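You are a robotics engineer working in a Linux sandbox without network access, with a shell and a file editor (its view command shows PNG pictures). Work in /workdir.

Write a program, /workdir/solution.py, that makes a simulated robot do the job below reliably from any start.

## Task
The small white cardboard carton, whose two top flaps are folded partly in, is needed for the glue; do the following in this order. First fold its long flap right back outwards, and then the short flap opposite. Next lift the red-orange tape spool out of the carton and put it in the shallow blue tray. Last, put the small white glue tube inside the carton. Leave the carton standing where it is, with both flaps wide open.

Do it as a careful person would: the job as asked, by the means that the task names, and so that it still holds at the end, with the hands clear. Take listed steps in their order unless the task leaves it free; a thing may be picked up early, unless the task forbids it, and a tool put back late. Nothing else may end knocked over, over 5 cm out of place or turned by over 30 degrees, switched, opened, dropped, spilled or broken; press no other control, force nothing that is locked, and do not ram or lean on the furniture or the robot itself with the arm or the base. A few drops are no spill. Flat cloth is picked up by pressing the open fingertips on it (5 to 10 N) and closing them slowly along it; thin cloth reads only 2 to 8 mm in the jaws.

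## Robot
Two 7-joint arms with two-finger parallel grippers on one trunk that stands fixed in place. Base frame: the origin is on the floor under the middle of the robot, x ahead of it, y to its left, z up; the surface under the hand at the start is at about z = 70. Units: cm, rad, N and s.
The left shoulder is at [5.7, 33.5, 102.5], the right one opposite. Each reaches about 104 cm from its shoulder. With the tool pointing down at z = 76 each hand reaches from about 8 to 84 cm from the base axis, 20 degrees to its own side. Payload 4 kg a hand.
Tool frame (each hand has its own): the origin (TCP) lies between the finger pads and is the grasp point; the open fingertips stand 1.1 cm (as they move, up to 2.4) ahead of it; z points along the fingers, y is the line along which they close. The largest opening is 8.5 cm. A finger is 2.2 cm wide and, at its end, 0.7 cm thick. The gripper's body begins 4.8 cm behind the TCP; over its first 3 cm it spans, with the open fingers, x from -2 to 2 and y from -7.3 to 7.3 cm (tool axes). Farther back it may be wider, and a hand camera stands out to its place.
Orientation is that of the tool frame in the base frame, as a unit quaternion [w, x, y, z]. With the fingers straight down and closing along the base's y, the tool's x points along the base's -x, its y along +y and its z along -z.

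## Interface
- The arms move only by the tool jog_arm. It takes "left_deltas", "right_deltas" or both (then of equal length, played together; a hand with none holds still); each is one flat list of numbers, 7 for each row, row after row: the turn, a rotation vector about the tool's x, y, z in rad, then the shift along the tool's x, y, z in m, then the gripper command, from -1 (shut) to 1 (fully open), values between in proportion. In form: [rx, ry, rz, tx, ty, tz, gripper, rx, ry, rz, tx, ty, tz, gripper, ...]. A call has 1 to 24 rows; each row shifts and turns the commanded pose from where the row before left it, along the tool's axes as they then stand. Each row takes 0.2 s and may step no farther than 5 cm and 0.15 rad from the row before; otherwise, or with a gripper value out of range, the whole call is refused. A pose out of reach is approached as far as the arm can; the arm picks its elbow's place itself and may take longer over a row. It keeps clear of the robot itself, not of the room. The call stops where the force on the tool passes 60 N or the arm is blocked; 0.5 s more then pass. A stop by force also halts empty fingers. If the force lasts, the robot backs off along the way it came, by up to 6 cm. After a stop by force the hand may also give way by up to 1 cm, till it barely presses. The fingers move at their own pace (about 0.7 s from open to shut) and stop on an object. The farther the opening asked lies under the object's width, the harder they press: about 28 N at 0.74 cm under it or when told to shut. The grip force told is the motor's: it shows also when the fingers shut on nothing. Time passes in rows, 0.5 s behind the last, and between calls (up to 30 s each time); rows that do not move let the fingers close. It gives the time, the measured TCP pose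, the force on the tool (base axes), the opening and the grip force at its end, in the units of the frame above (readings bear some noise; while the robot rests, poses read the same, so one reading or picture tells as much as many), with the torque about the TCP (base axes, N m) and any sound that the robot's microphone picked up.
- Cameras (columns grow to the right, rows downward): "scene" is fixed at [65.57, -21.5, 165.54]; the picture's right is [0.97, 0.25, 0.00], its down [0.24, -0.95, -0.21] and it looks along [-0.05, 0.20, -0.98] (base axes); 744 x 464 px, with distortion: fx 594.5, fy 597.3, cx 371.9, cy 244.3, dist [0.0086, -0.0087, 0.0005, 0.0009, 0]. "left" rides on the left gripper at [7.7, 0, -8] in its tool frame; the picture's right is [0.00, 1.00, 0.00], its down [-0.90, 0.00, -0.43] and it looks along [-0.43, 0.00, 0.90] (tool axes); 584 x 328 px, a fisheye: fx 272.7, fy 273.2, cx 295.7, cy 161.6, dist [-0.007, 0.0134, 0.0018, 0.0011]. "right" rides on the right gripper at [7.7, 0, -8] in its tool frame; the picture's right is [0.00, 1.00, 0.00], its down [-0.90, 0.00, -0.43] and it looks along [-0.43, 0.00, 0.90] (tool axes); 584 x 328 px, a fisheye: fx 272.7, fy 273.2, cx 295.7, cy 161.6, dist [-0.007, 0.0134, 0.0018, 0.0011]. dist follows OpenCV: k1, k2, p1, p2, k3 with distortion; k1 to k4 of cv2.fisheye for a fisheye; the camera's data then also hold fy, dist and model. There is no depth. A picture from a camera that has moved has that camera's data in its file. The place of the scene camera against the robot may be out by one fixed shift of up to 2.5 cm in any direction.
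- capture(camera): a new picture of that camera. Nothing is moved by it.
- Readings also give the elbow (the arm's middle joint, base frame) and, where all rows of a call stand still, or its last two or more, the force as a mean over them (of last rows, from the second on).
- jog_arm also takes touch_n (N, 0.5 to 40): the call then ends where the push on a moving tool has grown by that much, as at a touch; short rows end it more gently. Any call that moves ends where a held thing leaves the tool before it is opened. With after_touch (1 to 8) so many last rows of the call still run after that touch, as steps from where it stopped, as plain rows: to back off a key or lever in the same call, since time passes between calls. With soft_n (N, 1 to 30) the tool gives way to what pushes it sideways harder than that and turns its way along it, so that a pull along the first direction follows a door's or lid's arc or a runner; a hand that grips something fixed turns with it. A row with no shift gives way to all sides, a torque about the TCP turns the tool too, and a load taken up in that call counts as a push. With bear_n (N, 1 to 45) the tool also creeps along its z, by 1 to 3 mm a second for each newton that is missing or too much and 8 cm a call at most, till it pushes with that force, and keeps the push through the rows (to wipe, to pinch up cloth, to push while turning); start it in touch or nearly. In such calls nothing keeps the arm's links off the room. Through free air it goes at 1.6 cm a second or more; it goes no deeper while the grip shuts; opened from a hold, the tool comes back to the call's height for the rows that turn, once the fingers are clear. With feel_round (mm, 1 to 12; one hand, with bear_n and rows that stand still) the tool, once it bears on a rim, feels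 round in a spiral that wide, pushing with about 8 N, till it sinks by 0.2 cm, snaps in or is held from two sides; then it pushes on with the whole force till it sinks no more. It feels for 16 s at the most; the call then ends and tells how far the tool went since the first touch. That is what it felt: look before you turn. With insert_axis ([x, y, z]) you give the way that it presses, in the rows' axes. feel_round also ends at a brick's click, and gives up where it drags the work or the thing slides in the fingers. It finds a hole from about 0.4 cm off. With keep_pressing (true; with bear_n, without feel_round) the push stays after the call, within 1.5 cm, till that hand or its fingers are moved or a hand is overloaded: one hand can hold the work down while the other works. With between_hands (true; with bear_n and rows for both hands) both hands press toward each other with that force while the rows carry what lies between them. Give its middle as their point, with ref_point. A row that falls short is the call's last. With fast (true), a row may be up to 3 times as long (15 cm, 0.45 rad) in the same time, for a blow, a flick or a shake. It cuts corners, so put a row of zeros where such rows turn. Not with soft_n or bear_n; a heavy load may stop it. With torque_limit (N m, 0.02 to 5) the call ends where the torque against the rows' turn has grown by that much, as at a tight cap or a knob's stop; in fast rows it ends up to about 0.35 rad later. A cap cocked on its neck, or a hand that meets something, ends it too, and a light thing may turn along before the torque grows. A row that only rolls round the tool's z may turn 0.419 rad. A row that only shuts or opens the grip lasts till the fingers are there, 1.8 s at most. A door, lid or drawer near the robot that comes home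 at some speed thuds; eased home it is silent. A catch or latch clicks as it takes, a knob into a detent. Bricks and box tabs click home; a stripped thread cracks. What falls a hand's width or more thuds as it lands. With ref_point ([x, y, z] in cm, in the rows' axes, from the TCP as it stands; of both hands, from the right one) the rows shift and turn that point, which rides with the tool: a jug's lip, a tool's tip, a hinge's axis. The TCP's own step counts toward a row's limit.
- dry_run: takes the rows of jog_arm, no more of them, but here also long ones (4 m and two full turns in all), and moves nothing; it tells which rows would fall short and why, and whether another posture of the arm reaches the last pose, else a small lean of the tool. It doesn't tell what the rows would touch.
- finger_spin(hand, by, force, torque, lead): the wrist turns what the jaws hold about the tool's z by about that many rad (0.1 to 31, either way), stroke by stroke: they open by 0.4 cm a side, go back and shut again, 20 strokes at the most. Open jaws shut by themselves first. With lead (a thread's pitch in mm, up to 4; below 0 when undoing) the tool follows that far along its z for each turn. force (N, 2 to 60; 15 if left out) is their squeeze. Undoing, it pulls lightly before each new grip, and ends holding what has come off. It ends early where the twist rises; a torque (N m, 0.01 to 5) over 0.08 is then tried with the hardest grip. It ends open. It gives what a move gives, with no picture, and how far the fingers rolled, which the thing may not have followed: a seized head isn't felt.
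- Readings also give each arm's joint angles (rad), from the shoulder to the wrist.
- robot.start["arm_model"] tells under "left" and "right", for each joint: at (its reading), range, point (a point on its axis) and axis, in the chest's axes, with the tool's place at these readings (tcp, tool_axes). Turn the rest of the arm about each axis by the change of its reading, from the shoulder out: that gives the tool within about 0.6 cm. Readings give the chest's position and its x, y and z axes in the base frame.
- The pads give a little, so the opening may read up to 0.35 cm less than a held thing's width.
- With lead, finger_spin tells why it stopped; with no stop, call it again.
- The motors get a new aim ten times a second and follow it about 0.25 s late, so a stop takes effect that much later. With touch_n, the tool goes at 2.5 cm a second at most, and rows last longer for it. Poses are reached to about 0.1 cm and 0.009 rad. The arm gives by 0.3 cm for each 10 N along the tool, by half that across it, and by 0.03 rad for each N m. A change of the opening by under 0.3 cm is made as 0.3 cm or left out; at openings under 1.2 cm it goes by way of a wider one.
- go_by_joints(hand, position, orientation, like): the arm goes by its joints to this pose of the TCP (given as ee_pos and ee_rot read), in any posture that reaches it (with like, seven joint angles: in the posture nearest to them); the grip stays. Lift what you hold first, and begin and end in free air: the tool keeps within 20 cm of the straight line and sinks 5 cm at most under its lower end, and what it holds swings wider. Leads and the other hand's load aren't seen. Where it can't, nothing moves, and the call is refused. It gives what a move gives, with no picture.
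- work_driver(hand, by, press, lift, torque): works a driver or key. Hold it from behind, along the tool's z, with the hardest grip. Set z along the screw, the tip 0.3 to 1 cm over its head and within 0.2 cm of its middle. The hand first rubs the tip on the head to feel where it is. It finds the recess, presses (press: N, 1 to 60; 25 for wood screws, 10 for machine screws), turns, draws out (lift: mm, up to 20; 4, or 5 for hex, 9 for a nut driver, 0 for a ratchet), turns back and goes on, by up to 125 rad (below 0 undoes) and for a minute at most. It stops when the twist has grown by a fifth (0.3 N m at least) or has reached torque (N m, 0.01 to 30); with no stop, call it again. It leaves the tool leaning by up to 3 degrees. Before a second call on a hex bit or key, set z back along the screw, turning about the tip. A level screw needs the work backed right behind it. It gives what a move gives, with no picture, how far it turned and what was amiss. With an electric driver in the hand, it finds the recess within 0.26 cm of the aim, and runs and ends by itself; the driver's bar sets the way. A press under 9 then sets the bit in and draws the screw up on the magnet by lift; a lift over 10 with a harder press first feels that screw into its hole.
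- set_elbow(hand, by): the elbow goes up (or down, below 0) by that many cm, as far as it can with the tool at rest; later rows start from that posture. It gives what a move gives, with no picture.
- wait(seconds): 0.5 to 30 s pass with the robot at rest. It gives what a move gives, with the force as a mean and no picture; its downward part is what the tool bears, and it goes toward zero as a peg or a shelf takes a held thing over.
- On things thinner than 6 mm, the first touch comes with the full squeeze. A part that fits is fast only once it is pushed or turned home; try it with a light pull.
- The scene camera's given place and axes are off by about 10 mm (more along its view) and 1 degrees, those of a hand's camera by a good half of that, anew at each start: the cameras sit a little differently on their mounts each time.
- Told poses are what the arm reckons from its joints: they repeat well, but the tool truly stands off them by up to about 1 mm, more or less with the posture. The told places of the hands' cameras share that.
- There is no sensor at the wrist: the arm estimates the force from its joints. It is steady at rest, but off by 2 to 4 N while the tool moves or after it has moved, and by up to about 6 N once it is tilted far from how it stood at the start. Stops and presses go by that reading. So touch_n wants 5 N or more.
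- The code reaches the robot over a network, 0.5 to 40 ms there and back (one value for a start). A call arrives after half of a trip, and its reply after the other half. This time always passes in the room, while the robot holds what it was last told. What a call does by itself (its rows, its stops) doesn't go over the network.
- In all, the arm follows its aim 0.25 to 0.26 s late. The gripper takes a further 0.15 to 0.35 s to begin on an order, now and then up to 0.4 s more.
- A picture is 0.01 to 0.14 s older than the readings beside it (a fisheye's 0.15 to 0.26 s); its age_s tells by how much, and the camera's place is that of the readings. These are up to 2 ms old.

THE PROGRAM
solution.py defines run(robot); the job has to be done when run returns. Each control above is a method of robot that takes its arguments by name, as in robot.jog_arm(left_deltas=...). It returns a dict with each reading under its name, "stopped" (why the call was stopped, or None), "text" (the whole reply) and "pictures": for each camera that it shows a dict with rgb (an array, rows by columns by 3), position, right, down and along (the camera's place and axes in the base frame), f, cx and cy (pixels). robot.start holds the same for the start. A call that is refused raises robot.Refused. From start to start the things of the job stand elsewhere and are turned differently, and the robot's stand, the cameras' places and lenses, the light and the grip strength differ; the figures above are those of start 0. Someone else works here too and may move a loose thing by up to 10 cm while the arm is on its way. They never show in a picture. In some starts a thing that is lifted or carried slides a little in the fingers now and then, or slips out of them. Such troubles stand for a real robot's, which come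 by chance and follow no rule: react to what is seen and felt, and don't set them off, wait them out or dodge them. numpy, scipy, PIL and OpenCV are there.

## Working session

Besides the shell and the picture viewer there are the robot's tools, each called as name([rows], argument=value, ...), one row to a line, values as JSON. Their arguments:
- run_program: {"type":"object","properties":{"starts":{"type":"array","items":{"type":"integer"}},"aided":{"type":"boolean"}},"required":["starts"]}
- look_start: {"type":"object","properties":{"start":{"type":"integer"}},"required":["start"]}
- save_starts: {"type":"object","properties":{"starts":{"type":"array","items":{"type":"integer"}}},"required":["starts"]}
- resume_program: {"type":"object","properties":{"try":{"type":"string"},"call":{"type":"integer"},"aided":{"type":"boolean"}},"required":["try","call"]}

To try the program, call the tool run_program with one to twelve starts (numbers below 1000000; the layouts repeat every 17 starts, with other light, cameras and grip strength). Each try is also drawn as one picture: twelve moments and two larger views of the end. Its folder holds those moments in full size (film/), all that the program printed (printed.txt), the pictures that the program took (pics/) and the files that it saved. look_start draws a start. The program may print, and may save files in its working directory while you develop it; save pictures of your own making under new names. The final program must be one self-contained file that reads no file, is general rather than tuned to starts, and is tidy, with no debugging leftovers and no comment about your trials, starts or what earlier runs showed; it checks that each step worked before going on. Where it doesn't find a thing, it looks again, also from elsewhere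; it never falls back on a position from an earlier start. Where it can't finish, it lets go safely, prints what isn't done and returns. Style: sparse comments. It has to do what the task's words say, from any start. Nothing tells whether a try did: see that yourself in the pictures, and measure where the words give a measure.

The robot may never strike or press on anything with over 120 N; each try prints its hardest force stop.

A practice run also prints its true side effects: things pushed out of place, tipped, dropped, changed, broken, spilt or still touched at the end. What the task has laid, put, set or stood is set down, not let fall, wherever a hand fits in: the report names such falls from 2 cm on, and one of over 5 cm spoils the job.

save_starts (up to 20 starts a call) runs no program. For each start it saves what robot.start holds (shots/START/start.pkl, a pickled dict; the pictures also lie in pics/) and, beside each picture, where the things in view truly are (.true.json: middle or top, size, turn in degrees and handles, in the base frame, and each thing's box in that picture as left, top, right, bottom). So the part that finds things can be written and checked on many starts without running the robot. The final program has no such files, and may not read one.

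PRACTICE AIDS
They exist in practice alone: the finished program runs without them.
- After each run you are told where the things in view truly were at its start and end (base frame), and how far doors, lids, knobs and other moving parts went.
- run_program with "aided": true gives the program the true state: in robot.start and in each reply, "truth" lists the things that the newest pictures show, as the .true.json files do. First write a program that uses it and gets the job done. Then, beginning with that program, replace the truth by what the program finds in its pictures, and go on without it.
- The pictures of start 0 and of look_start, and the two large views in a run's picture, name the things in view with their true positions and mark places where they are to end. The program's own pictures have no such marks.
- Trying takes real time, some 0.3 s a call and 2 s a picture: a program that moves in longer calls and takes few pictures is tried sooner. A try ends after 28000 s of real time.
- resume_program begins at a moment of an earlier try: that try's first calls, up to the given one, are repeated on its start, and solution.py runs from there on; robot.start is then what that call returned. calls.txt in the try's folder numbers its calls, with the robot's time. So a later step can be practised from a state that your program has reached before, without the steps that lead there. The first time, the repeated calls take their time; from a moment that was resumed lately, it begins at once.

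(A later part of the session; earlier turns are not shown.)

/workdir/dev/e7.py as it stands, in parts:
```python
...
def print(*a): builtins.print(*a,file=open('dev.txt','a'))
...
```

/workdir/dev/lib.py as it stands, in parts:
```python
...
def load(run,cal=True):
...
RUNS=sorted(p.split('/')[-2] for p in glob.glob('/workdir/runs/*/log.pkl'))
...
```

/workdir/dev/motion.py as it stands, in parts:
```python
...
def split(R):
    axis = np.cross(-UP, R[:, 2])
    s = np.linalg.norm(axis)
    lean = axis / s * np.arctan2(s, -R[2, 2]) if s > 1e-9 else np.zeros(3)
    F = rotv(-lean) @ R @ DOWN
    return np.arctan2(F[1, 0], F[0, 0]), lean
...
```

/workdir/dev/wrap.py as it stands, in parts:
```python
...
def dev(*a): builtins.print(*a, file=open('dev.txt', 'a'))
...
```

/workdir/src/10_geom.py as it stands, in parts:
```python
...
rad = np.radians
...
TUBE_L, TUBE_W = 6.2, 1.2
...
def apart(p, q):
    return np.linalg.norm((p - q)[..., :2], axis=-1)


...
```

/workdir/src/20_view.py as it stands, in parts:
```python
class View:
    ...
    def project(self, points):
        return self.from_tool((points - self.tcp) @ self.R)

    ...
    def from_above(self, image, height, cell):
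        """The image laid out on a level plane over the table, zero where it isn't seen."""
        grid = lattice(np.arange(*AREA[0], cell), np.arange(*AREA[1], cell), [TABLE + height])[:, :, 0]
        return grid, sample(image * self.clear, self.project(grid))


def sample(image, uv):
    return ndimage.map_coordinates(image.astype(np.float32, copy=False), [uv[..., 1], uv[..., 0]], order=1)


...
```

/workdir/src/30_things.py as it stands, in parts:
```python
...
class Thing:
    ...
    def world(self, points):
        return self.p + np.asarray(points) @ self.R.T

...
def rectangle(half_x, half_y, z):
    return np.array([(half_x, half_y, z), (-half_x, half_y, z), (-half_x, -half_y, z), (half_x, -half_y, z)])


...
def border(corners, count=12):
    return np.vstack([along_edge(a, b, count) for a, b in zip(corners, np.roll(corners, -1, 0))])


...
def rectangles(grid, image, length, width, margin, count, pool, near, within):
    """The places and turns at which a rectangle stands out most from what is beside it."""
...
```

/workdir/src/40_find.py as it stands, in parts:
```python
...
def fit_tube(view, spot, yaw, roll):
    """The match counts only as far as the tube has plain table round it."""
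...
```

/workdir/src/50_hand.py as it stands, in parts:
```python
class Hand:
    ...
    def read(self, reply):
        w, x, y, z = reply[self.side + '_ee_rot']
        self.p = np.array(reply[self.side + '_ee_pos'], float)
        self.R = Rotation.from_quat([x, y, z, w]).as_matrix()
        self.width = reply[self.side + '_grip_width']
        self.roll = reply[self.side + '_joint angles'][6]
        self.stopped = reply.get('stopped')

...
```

View /workdir/v/a.png

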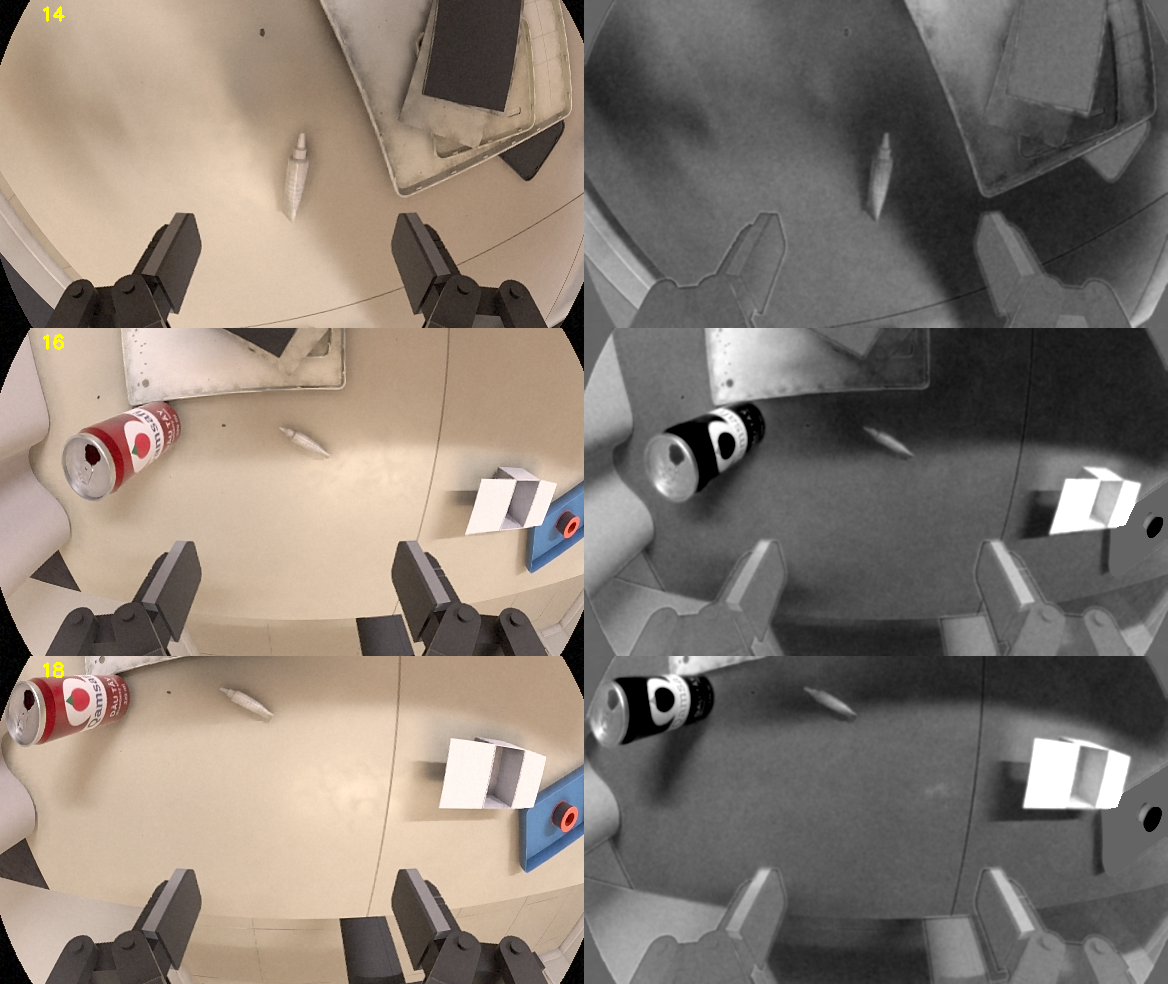

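```bash
cd /workdir && cat > dev/t29.py <<'E'
exec(open('/workdir/dev/lib.py').read())
import sys,re
out=[]
runs=[r for r in RUNS if r>='012'][int(sys.argv[1])::2]
for run in runs:
    txt=open(f'/workdir/runs/{run}/dev.txt').read()
    V=load(run)
    for v in V:
        if not (v.k<2 or 'tube' in v.tag and 'carton' not in v.tag or 'look_closely' in v.tag and 'tube' in v.tag): continue
        grid, white = v.from_above(v.white.clip(-1.5, 1.5), 0.5, 0.25)
        for n,spot in enumerate(rectangles(grid, white, TUBE_L - 1.2, TUBE_W - 0.2, 1., 4, np.max, v.tcp, 45 if v.tcp[2]>90 else 18)):
            ways = [fit_tube(v, spot.p, spot.yaw + a, roll) for a in (0, np.pi) for roll in rad([0, 55, 90, 125])]
            t=max(ways,key=lambda t:t.flaps[0])
            uv = v.project(t.world(border(rectangle(TUBE_L / 2 + 0.8, TUBE_W / 2 + 0.7, 0))[:, :3]))
            mid=v.project(t.world(np.outer(np.linspace(-2.5,1.3,12),X)))
            out.append(dict(run=run,k=v.k,tag=v.tag,n=n,p=t.p,yaw=t.yaw,a=t.flaps[0],roll=t.flaps[1],white=sample(v.white,uv),light=sample(v.light,uv),clear=sample(v.clear,uv),mw=sample(v.white,mid),ml=sample(v.light,mid),z=v.tcp[2],spot=spot.match))
    del V
pickle.dump(out,open(f'/workdir/v/t29_{sys.argv[1]}.pkl','wb'))
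E
export OMP_NUM_THREADS=1; (timeout 560 python3 dev/t29.py 0 & timeout 560 python3 dev/t29.py 1; wait); ls -la v/t29*
```

```text
-rw-r--r-- 1 agent agent 130566 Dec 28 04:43 v/t29_0.pkl
-rw-r--r-- 1 agent agent 171461 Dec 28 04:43 v/t29_1.pkl
```

```bash
cd /workdir && cat > dev/t30.py <<'E'
exec(open('/workdir/dev/lib.py').read())
import re
D=sum([pickle.load(open(f'/workdir/v/t29_{k}.pkl','rb')) for k in (0,1)],[])
# true places: every tube accepted in a close view, at whatever time
true={}
for d in D:
    if d['z']<90 and d['a']>0.7 and d['n']==0: true.setdefault(d['run'],[]).append(d['p'])
def v0(d):
    w=d['white']; return ((d['clear']>.9)&(abs(w-np.median(w).clip(-.8,.4))<.8)).mean()**2
def v1(d):
    w=d['white']; return ((d['clear']>.9)&(abs(w-np.median(w).clip(-.8,.4))<1.1)).mean()**2
def v2(d):
    w=d['white']; return ((d['clear']>.9)&(w>-1.6)&(w<np.median(d['mw'])-.1)).mean()**2
def v3(d):
    w=d['white']; l=np.log(d['light'].clip(.05)); return ((d['clear']>.9)&(abs(w-np.median(w).clip(-.8,.4))<1.2)&(abs(l-np.median(l).clip(-.6,.3))<.4)).mean()**2
def v4(d):
    w=d['white']; l=np.log(d['light'].clip(.05)); return ((d['clear']>.9)&(w>-1.7)&(w<1.2)&(abs(l-np.median(l).clip(-.6,.3))<.35)).mean()**2
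for f in (v0,v1,v2,v3,v4):
    T,F=[],[]
    for d in D:
        ok=any(apart(d['p'],p)<1.5 for p in true.get(d['run'],[]))
        (T if ok else F).append((round(d['a']*f(d),2),d['run'][-3:],d['k'],d['n']))
    print(f.__name__,len(T),len(F)); print('  T',sorted(T)[:9]); print('  F',sorted(F)[::-1][:9])
E
python3 dev/t30.py | sed 's/np.float64//g'
```

```text
v0 73 223
  T [((0.21), '105', 10, 1), ((0.21), '105', 11, 1), ((0.24), '112', 10, 1), ((0.28), '102', 10, 1), ((0.36), '116', 11, 3), ((0.38), '106', 11, 1), ((0.4), '113', 14, 0), ((0.43), '114', 10, 2), ((0.44), '113', 20, 0)]
  F [((0.95), '103', 1, 0), ((0.66), '116', 1, 2), ((0.66), '102', 1, 0), ((0.61), '108', 1, 2), ((0.6), '114', 1, 2), ((0.58), '105', 1, 1), ((0.57), '115', 1, 1), ((0.57), '106', 1, 1), ((0.56), '103', 1, 1)]
v1 73 223
  T [((0.24), '112', 10, 1), ((0.27), '105', 10, 1), ((0.31), '102', 10, 1), ((0.31), '105', 11, 1), ((0.36), '116', 11, 3), ((0.39), '106', 11, 1), ((0.45), '114', 10, 2), ((0.5), '109', 1, 1), ((0.55), '113', 17, 1)]
  F [((0.95), '103', 1, 0), ((0.69), '102', 1, 0), ((0.66), '116', 1, 2), ((0.65), '106', 1, 3), ((0.62), '111', 1, 1), ((0.61), '108', 1, 2), ((0.6), '114', 1, 2), ((0.58), '105', 1, 1), ((0.57), '115', 1, 1)]
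v2 73 223
  T [((0.3), '112', 10, 1), ((0.31), '116', 11, 3), ((0.34), '102', 10, 1), ((0.35), '105', 10, 1), ((0.37), '105', 11, 1), ((0.41), '106', 11, 1), ((0.47), '114', 10, 2), ((0.5), '109', 1, 1), ((0.53), '113', 17, 1)]
  F [((0.95), '103', 1, 0), ((0.69), '102', 1, 0), ((0.68), '106', 1, 3), ((0.66), '116', 1, 2), ((0.64), '105', 1, 2), ((0.62), '111', 1, 1), ((0.6), '114', 1, 2), ((0.59), '106', 1, 2), ((0.58), '108', 1, 3)]
v3 73 223
  T [((0.24), '112', 10, 1), ((0.29), '105', 10, 1), ((0.32), '102', 10, 1), ((0.34), '105', 11, 1), ((0.35), '109', 10, 0), ((0.35), '109', 11, 0), ((0.36), '106', 11, 1), ((0.36), '116', 11, 3), ((0.37), '112', 11, 1)]
  F [((0.95), '103', 1, 0), ((0.55), '115', 1, 1), ((0.54), '105', 1, 1), ((0.53), '114', 1, 2), ((0.51), '108', 1, 2), ((0.5), '115', 14, 3), ((0.5), '106', 1, 1), ((0.5), '103', 1, 1), ((0.49), '111', 1, 1)]
v4 73 223
  T [((0.25), '112', 10, 1), ((0.27), '105', 10, 1), ((0.27), '109', 10, 0), ((0.28), '109', 11, 0), ((0.29), '105', 11, 1), ((0.32), '102', 10, 1), ((0.34), '106', 11, 1), ((0.34), '109', 1, 1), ((0.35), '112', 11, 1)]
  F [((0.95), '103', 1, 0), ((0.55), '115', 1, 1), ((0.51), '114', 1, 2), ((0.5), '115', 14, 3), ((0.5), '106', 1, 1), ((0.49), '108', 1, 2), ((0.48), '104', 1, 2), ((0.46), '113', 11, 2), ((0.46), '113', 11, 1)]
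```

```bash
cd /workdir && cat >> dev/t30.py <<'E'
print()
import itertools
for key,g in itertools.groupby(D,lambda d:(d['run'],d['k'])):
    g=list(g); g.sort(key=lambda d:-d['a']*v1(d))
    print(key[0][-3:],key[1],'z%.0f'%g[0]['z'],' | '.join('%s(%.0f %.0f) a%.2f v0 %.2f v1 %.2f v3 %.2f'%('*' if any(apart(d['p'],p)<1.5 for p in true.get(d['run'],[])) else ' ',*d['p'][:2],d['a'],d['a']*v0(d),d['a']*v1(d),d['a']*v3(d)) for d in g[:2]))
E
python3 dev/t30.py | sed -n '17,$p'
```

```text
102 0 z98 *(67 31) a0.99 v0 0.99 v1 0.99 v3 0.99 |  (81 41) a0.56 v0 0.24 v1 0.35 v3 0.30
102 1 z98  (68 -65) a0.75 v0 0.66 v1 0.69 v3 0.42 |  (47 -19) a0.51 v0 0.45 v1 0.51 v3 0.19
102 10 z84 *(66 31) a0.87 v0 0.87 v1 0.87 v3 0.87 |  (83 34) a0.37 v0 0.29 v1 0.37 v3 0.28
102 11 z78 *(66 31) a0.87 v0 0.87 v1 0.87 v3 0.87 |  (66 29) a0.34 v0 0.24 v1 0.29 v3 0.30
109 0 z98  (83 58) a0.61 v0 0.11 v1 0.27 v3 0.05 |  (85 49) a0.56 v0 0.05 v1 0.16 v3 0.11
109 1 z98 *(66 6) a0.69 v0 0.50 v1 0.50 v3 0.39 |  (69 -61) a0.55 v0 0.21 v1 0.34 v3 0.03
109 10 z84 *(66 6) a0.84 v0 0.84 v1 0.84 v3 0.35 |  (65 2) a0.38 v0 0.32 v1 0.32 v3 0.14
109 11 z78 *(66 6) a0.89 v0 0.89 v1 0.89 v3 0.35 |  (65 4) a0.35 v0 0.29 v1 0.31 v3 0.13
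105 0 z98 *(73 27) a0.96 v0 0.96 v1 0.96 v3 0.96 |  (80 47) a0.41 v0 0.21 v1 0.27 v3 0.23
105 1 z98  (73 -62) a0.58 v0 0.58 v1 0.58 v3 0.54 |  (64 -66) a0.80 v0 0.40 v1 0.47 v3 0.31
105 10 z84 *(73 27) a0.81 v0 0.81 v1 0.81 v3 0.81 |  (73 24) a0.36 v0 0.26 v1 0.32 v3 0.30
105 11 z78 *(73 27) a0.76 v0 0.73 v1 0.76 v3 0.76 | *(74 28) a0.37 v0 0.21 v1 0.31 v3 0.34
107 0 z98 *(61 46) a0.90 v0 0.90 v1 0.90 v3 0.90 |  (82 57) a0.65 v0 0.16 v1 0.24 v3 0.25
107 1 z98  (63 -59) a0.57 v0 0.24 v1 0.34 v3 0.21 |  (71 -59) a0.43 v0 0.18 v1 0.21 v3 0.19
107 10 z84 *(61 46) a1.00 v0 1.00 v1 1.00 v3 1.00 |  (46 34) a0.44 v0 0.44 v1 0.44 v3 0.22
107 11 z78 *(61 46) a1.00 v0 1.00 v1 1.00 v3 1.00 |  (64 43) a0.38 v0 0.30 v1 0.32 v3 0.32
110 0 z98 *(52 23) a0.91 v0 0.91 v1 0.91 v3 0.91 |  (75 47) a0.36 v0 0.23 v1 0.25 v3 0.25
110 1 z98  (63 -59) a0.61 v0 0.46 v1 0.51 v3 0.30 |  (86 -45) a0.52 v0 0.13 v1 0.14 v3 0.14
110 11 z84 *(52 23) a1.00 v0 1.00 v1 1.00 v3 1.00 |  (54 22) a0.43 v0 0.43 v1 0.43 v3 0.43
110 12 z78 *(52 23) a0.98 v0 0.98 v1 0.98 v3 0.98 |  (41 35) a0.40 v0 0.13 v1 0.18 v3 0.18
112 0 z98 *(63 6) a0.91 v0 0.91 v1 0.91 v3 0.91 |  (86 47) a0.44 v0 0.08 v1 0.11 v3 0.10
112 1 z98 *(63 6) a0.95 v0 0.95 v1 0.95 v3 0.95 |  (70 -59) a0.52 v0 0.52 v1 0.52 v3 0.46
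112 10 z84 *(63 6) a0.87 v0 0.87 v1 0.87 v3 0.76 | *(62 5) a0.33 v0 0.24 v1 0.24 v3 0.24
112 11 z78 *(63 6) a0.93 v0 0.93 v1 0.93 v3 0.79 | *(63 6) a0.59 v0 0.54 v1 0.56 v3 0.37
114 0 z98 *(67 7) a0.91 v0 0.91 v1 0.91 v3 0.87 |  (85 40) a0.51 v0 0.03 v1 0.15 v3 0.08
114 1 z98 *(68 7) a0.97 v0 0.97 v1 0.97 v3 0.97 |  (72 -67) a0.60 v0 0.60 v1 0.60 v3 0.53
114 10 z84 *(67 7) a0.91 v0 0.91 v1 0.91 v3 0.91 | *(69 7) a0.47 v0 0.43 v1 0.45 v3 0.45
114 11 z78 *(67 7) a0.91 v0 0.91 v1 0.91 v3 0.91 |  (66 7) a0.51 v0 0.47 v1 0.47 v3 0.37
116 0 z98 *(58 21) a0.96 v0 0.96 v1 0.96 v3 0.96 |  (86 40) a0.60 v0 0.06 v1 0.18 v3 0.08
116 1 z98 *(58 21) a0.88 v0 0.88 v1 0.88 v3 0.88 |  (66 -65) a0.72 v0 0.66 v1 0.66 v3 0.30
116 11 z84 *(58 21) a1.00 v0 1.00 v1 1.00 v3 1.00 | *(57 22) a0.39 v0 0.36 v1 0.36 v3 0.36
116 12 z78 *(58 21) a1.00 v0 1.00 v1 1.00 v3 1.00 |  (57 22) a0.29 v0 0.27 v1 0.28 v3 0.28
103 0 z98 *(69 21) a0.96 v0 0.96 v1 0.96 v3 0.96 |  (87 57) a0.60 v0 0.10 v1 0.13 v3 0.09
103 1 z98  (67 23) a0.95 v0 0.95 v1 0.95 v3 0.95 |  (77 -56) a0.56 v0 0.56 v1 0.56 v3 0.50
103 11 z84 *(69 21) a1.00 v0 1.00 v1 1.00 v3 1.00 |  (53 16) a0.55 v0 0.19 v1 0.19 v3 0.09
103 12 z78 *(68 21) a1.00 v0 1.00 v1 1.00 v3 1.00 |  (65 20) a0.38 v0 0.30 v1 0.32 v3 0.32
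104 0 z98 *(57 21) a0.92 v0 0.92 v1 0.92 v3 0.92 |  (83 41) a0.45 v0 0.05 v1 0.09 v3 0.07
104 1 z98 *(58 21) a0.87 v0 0.87 v1 0.87 v3 0.87 |  (72 -67) a0.55 v0 0.55 v1 0.55 v3 0.48
104 10 z84 *(57 21) a1.00 v0 1.00 v1 1.00 v3 1.00 |  (61 21) a0.38 v0 0.32 v1 0.32 v3 0.32
104 11 z78 *(57 21) a0.91 v0 0.91 v1 0.91 v3 0.91 |  (60 21) a0.39 v0 0.32 v1 0.34 v3 0.39
106 0 z98 *(58 41) a0.93 v0 0.86 v1 0.86 v3 0.86 |  (80 47) a0.45 v0 0.21 v1 0.27 v3 0.27
106 1 z98  (66 -60) a0.74 v0 0.54 v1 0.65 v3 0.35 |  (72 -62) a0.57 v0 0.57 v1 0.57 v3 0.50
106 10 z84 *(58 41) a1.00 v0 1.00 v1 1.00 v3 1.00 |  (46 31) a0.38 v0 0.32 v1 0.38 v3 0.07
106 11 z78 *(58 41) a1.00 v0 1.00 v1 1.00 v3 1.00 | *(59 40) a0.43 v0 0.38 v1 0.39 v3 0.36
106 12 z84 *(58 39) a1.00 v0 1.00 v1 1.00 v3 1.00 |  (43 29) a0.46 v0 0.46 v1 0.46 v3 0.07
106 13 z78 *(58 39) a1.00 v0 1.00 v1 1.00 v3 1.00 |  (48 27) a0.52 v0 0.44 v1 0.48 v3 0.32
108 0 z98 *(59 12) a0.80 v0 0.80 v1 0.80 v3 0.80 |  (82 44) a0.49 v0 0.10 v1 0.13 v3 0.13
108 1 z98 *(59 12) a0.92 v0 0.92 v1 0.92 v3 0.92 |  (72 -68) a0.61 v0 0.61 v1 0.61 v3 0.51
108 11 z84 *(59 12) a0.95 v0 0.95 v1 0.95 v3 0.95 |  (46 8) a0.31 v0 0.23 v1 0.31 v3 0.03
108 12 z78 *(59 12) a0.93 v0 0.93 v1 0.93 v3 0.93 |  (57 11) a0.36 v0 0.31 v1 0.31 v3 0.27
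111 0 z98 *(50 26) a0.96 v0 0.96 v1 0.96 v3 0.96 |  (79 42) a0.58 v0 0.04 v1 0.08 v3 0.11
111 1 z98  (63 -65) a0.74 v0 0.54 v1 0.62 v3 0.49 |  (86 -46) a0.66 v0 0.39 v1 0.39 v3 0.39
111 11 z84 *(50 26) a1.00 v0 1.00 v1 1.00 v3 1.00 |  (52 25) a0.43 v0 0.40 v1 0.43 v3 0.43
111 12 z78 *(50 26) a0.98 v0 0.98 v1 0.98 v3 0.98 |  (43 18) a0.44 v0 0.26 v1 0.32 v3 0.14
113 0 z98 *(67 24) a0.99 v0 0.99 v1 0.99 v3 0.99 |  (78 50) a0.59 v0 0.16 v1 0.20 v3 0.22
113 1 z98 *(67 24) a0.93 v0 0.93 v1 0.93 v3 0.93 |  (63 -66) a0.46 v0 0.35 v1 0.41 v3 0.37
113 11 z84 *(67 24) a1.00 v0 1.00 v1 1.00 v3 1.00 |  (61 12) a0.46 v0 0.46 v1 0.46 v3 0.46
113 12 z78 *(67 24) a0.91 v0 0.91 v1 0.91 v3 0.91 |  (81 35) a0.36 v0 0.25 v1 0.29 v3 0.14
113 13 z84 *(74 29) a0.97 v0 0.97 v1 0.97 v3 0.64 |  (81 28) a0.38 v0 0.38 v1 0.38 v3 0.17
113 14 z78 *(74 29) a0.80 v0 0.40 v1 0.80 v3 0.80 |  (91 24) a0.51 v0 0.51 v1 0.51 v3 0.12
113 15 z84 *(74 29) a0.80 v0 0.55 v1 0.80 v3 0.61 |  (92 24) a0.55 v0 0.44 v1 0.55 v3 0.16
113 16 z91  (74 50) a0.61 v0 0.21 v1 0.21 v3 0.21 |  (74 47) a0.50 v0 0.15 v1 0.18 v3 0.21
113 17 z84 *(74 29) a0.98 v0 0.98 v1 0.98 v3 0.68 | *(75 30) a0.57 v0 0.55 v1 0.55 v3 0.55
113 18 z91  (80 60) a0.75 v0 0.16 v1 0.26 v3 0.04 |  (76 49) a0.62 v0 0.04 v1 0.10 v3 0.09
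113 19 z84 *(74 29) a0.98 v0 0.98 v1 0.98 v3 0.64 |  (61 12) a0.45 v0 0.45 v1 0.45 v3 0.45
113 20 z78 *(74 29) a0.78 v0 0.44 v1 0.78 v3 0.66 |  (91 23) a0.44 v0 0.44 v1 0.44 v3 0.20
113 21 z84 *(74 29) a0.83 v0 0.55 v1 0.83 v3 0.61 |  (91 24) a0.51 v0 0.39 v1 0.51 v3 0.15
113 22 z78 *(74 29) a0.77 v0 0.46 v1 0.62 v3 0.68 |  (91 22) a0.50 v0 0.37 v1 0.50 v3 0.25
115 0 z98 *(70 22) a1.00 v0 1.00 v1 1.00 v3 1.00 |  (87 57) a0.56 v0 0.09 v1 0.11 v3 0.09
115 1 z98 *(70 22) a0.91 v0 0.91 v1 0.91 v3 0.91 |  (75 -54) a0.57 v0 0.57 v1 0.57 v3 0.55
115 12 z84 *(70 22) a1.00 v0 1.00 v1 1.00 v3 1.00 |  (53 15) a0.31 v0 0.31 v1 0.31 v3 0.04
115 13 z78 *(70 22) a0.96 v0 0.96 v1 0.96 v3 0.96 |  (72 19) a0.35 v0 0.29 v1 0.29 v3 0.28
115 14 z84 *(78 26) a0.92 v0 0.92 v1 0.92 v3 0.92 |  (80 25) a0.50 v0 0.48 v1 0.50 v3 0.50
115 15 z78 *(78 26) a0.92 v0 0.92 v1 0.92 v3 0.92 |  (80 28) a0.32 v0 0.30 v1 0.31 v3 0.31
```

```bash
cd /workdir && python3 - <<'E'
import json,glob
for s in (0,):
    d=json.load(open(glob.glob(f'shots/{s}/pics/*scene*.true.json')[0]))
    t=d['things'] if isinstance(d,dict) else d
    for x in t: print({k:v for k,v in x.items() if k!='box'})
import numpy as np
print()
for s in range(17):
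    d=json.load(open(glob.glob(f'shots/{s}/pics/*scene*.true.json')[0]))
    t=d['things'] if isinstance(d,dict) else d
    print(s,' '.join('%s(%.0f,%.0f,%s)'%(x['name'].split()[-1],*x['centre'][:2],x.get('yaw')) for x in t if 'centre' in x and x['name'].split()[-1] in('box','tube','tray','can')))
E
```

```text
{'name': 'white box lid', 'centre': [73.0, -4.3, 76.8], 'moves': 'turns', 'axis': [1.0, 0.0, 0.0], 'pivot': [73.0, -2.5, 74.2], 'now': 125.0, 'shut_open': [175.0, 0.0]}
{'name': 'white box flap', 'centre': [73.0, -6.4, 75.9], 'moves': 'turns', 'axis': [1.0, 0.0, 0.0], 'pivot': [73.0, -7.5, 74.2], 'now': -125.0, 'shut_open': [-170.0, 0.0]}
{'name': 'orange tape spool', 'centre': [73.0, -5.0, 71.4], 'size': [4.5, 4.3, 2.6], 'yaw': -90.0, 'tilt': 0, 'foot_top_z': [70.1, 72.7]}
{'name': 'board tray', 'top': [71.9, -19.3, 70.2], 'size': [17.6, 11.6], 'yaw': 15.0}
{'name': 'white glue tube', 'centre': [66.3, 31.3, 70.5], 'size': [6.2, 1.4, 1.2], 'yaw': -103.0, 'tilt': 5, 'foot_top_z': [69.6, 71.4]}
{'name': 'white card box', 'centre': [73.0, -5.0, 72.1], 'size': [7.5, 5.0, 4.2], 'yaw': 0.0, 'tilt': 0, 'foot_top_z': [70.0, 74.2]}
{'name': 'empty red can', 'centre': [81.6, 40.4, 76.8], 'size': [5.4, 5.4, 13.6], 'yaw': -132.0, 'tilt': 0, 'foot_top_z': [70.0, 83.6]}
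{'name': 'blue board tray', 'centre': [71.9, -19.3, 71.2], 'size': [19.0, 13.0, 2.4], 'yaw': 15.0, 'tilt': 0, 'foot_top_z': [70.0, 72.4]}
{'name': 'white backlight panel', 'centre': [91.7, 27.6, 71.3], 'size': [10.4, 6.0, 0.1], 'yaw': -128.0, 'tilt': 6, 'foot_top_z': [70.6, 72.0]}
{'name': 'small ivory phone shell', 'centre': [92.9, 25.1, 70.9], 'size': [8.1, 9.1, 0.5], 'yaw': -95.0, 'tilt': 2, 'foot_top_z': [70.5, 71.3]}
{'name': 'white tablet back cover', 'centre': [93.1, 32.2, 70.7], 'size': [24.2, 16.9, 0.7], 'yaw': -89.0, 'tilt': 2, 'foot_top_z': [70.0, 71.4]}
{'name': 'half-peeled display', 'centre': [94.2, 30.4, 71.2], 'size': [13.4, 6.3, 0.2], 'yaw': -122.0, 'tilt': 6, 'foot_top_z': [70.3, 72.0]}

0 tube(66,31,-103.0) box(73,-5,0.0) can(82,40,-132.0) tray(72,-19,15.0)
1 tube(68,21,166.0) box(78,5,0.0) tray(63,-37,-67.0) can(87,50,-132.0)
2 tube(57,21,-19.0) box(73,-5,0.0) tray(73,-34,113.0) can(82,40,-132.0)
3 tube(73,27,59.0) box(73,0,0.0) tray(70,-19,-171.0)
4 tube(58,41,124.0) box(73,0,0.0) tray(58,-14,175.0)
5 tube(61,46,-52.0) box(73,5,0.0) tray(74,-19,60.0) can(82,50,-132.0)
6 tube(59,12,14.0) box(73,-5,0.0) tray(63,-38,17.0) can(82,40,-132.0)
7 tube(66,6,74.0) box(73,5,0.0) tray(66,-12,95.0) can(82,50,-132.0)
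8 tube(52,23,-29.0) box(68,0,0.0) tray(69,-31,153.0)
9 tube(50,26,-15.0) box(68,-5,0.0) tray(52,-31,122.0) can(77,40,-132.0)
10 tube(63,6,-134.0) box(73,0,0.0) tray(66,-31,131.0) tray(56,-65,-90.0)
11 tube(67,24,-59.0) box(68,0,0.0) tray(62,-19,-63.0) can(77,45,-132.0)
12 tube(67,7,15.0) box(73,-5,0.0) tray(62,-48,-71.0) can(82,40,-132.0)
13 tube(70,22,-62.0) box(78,5,0.0) tray(78,-16,97.0)
14 tube(58,20,-38.0) box(73,-5,0.0) tray(60,-43,-48.0) can(82,40,-132.0)
15 tube(59,16,176.0) box(73,-5,0.0) tray(60,-36,-176.0) can(82,40,-132.0)
16 tube(55,37,91.0) box(68,-5,0.0) tray(53,-38,-142.0) can(77,40,-132.0)
```

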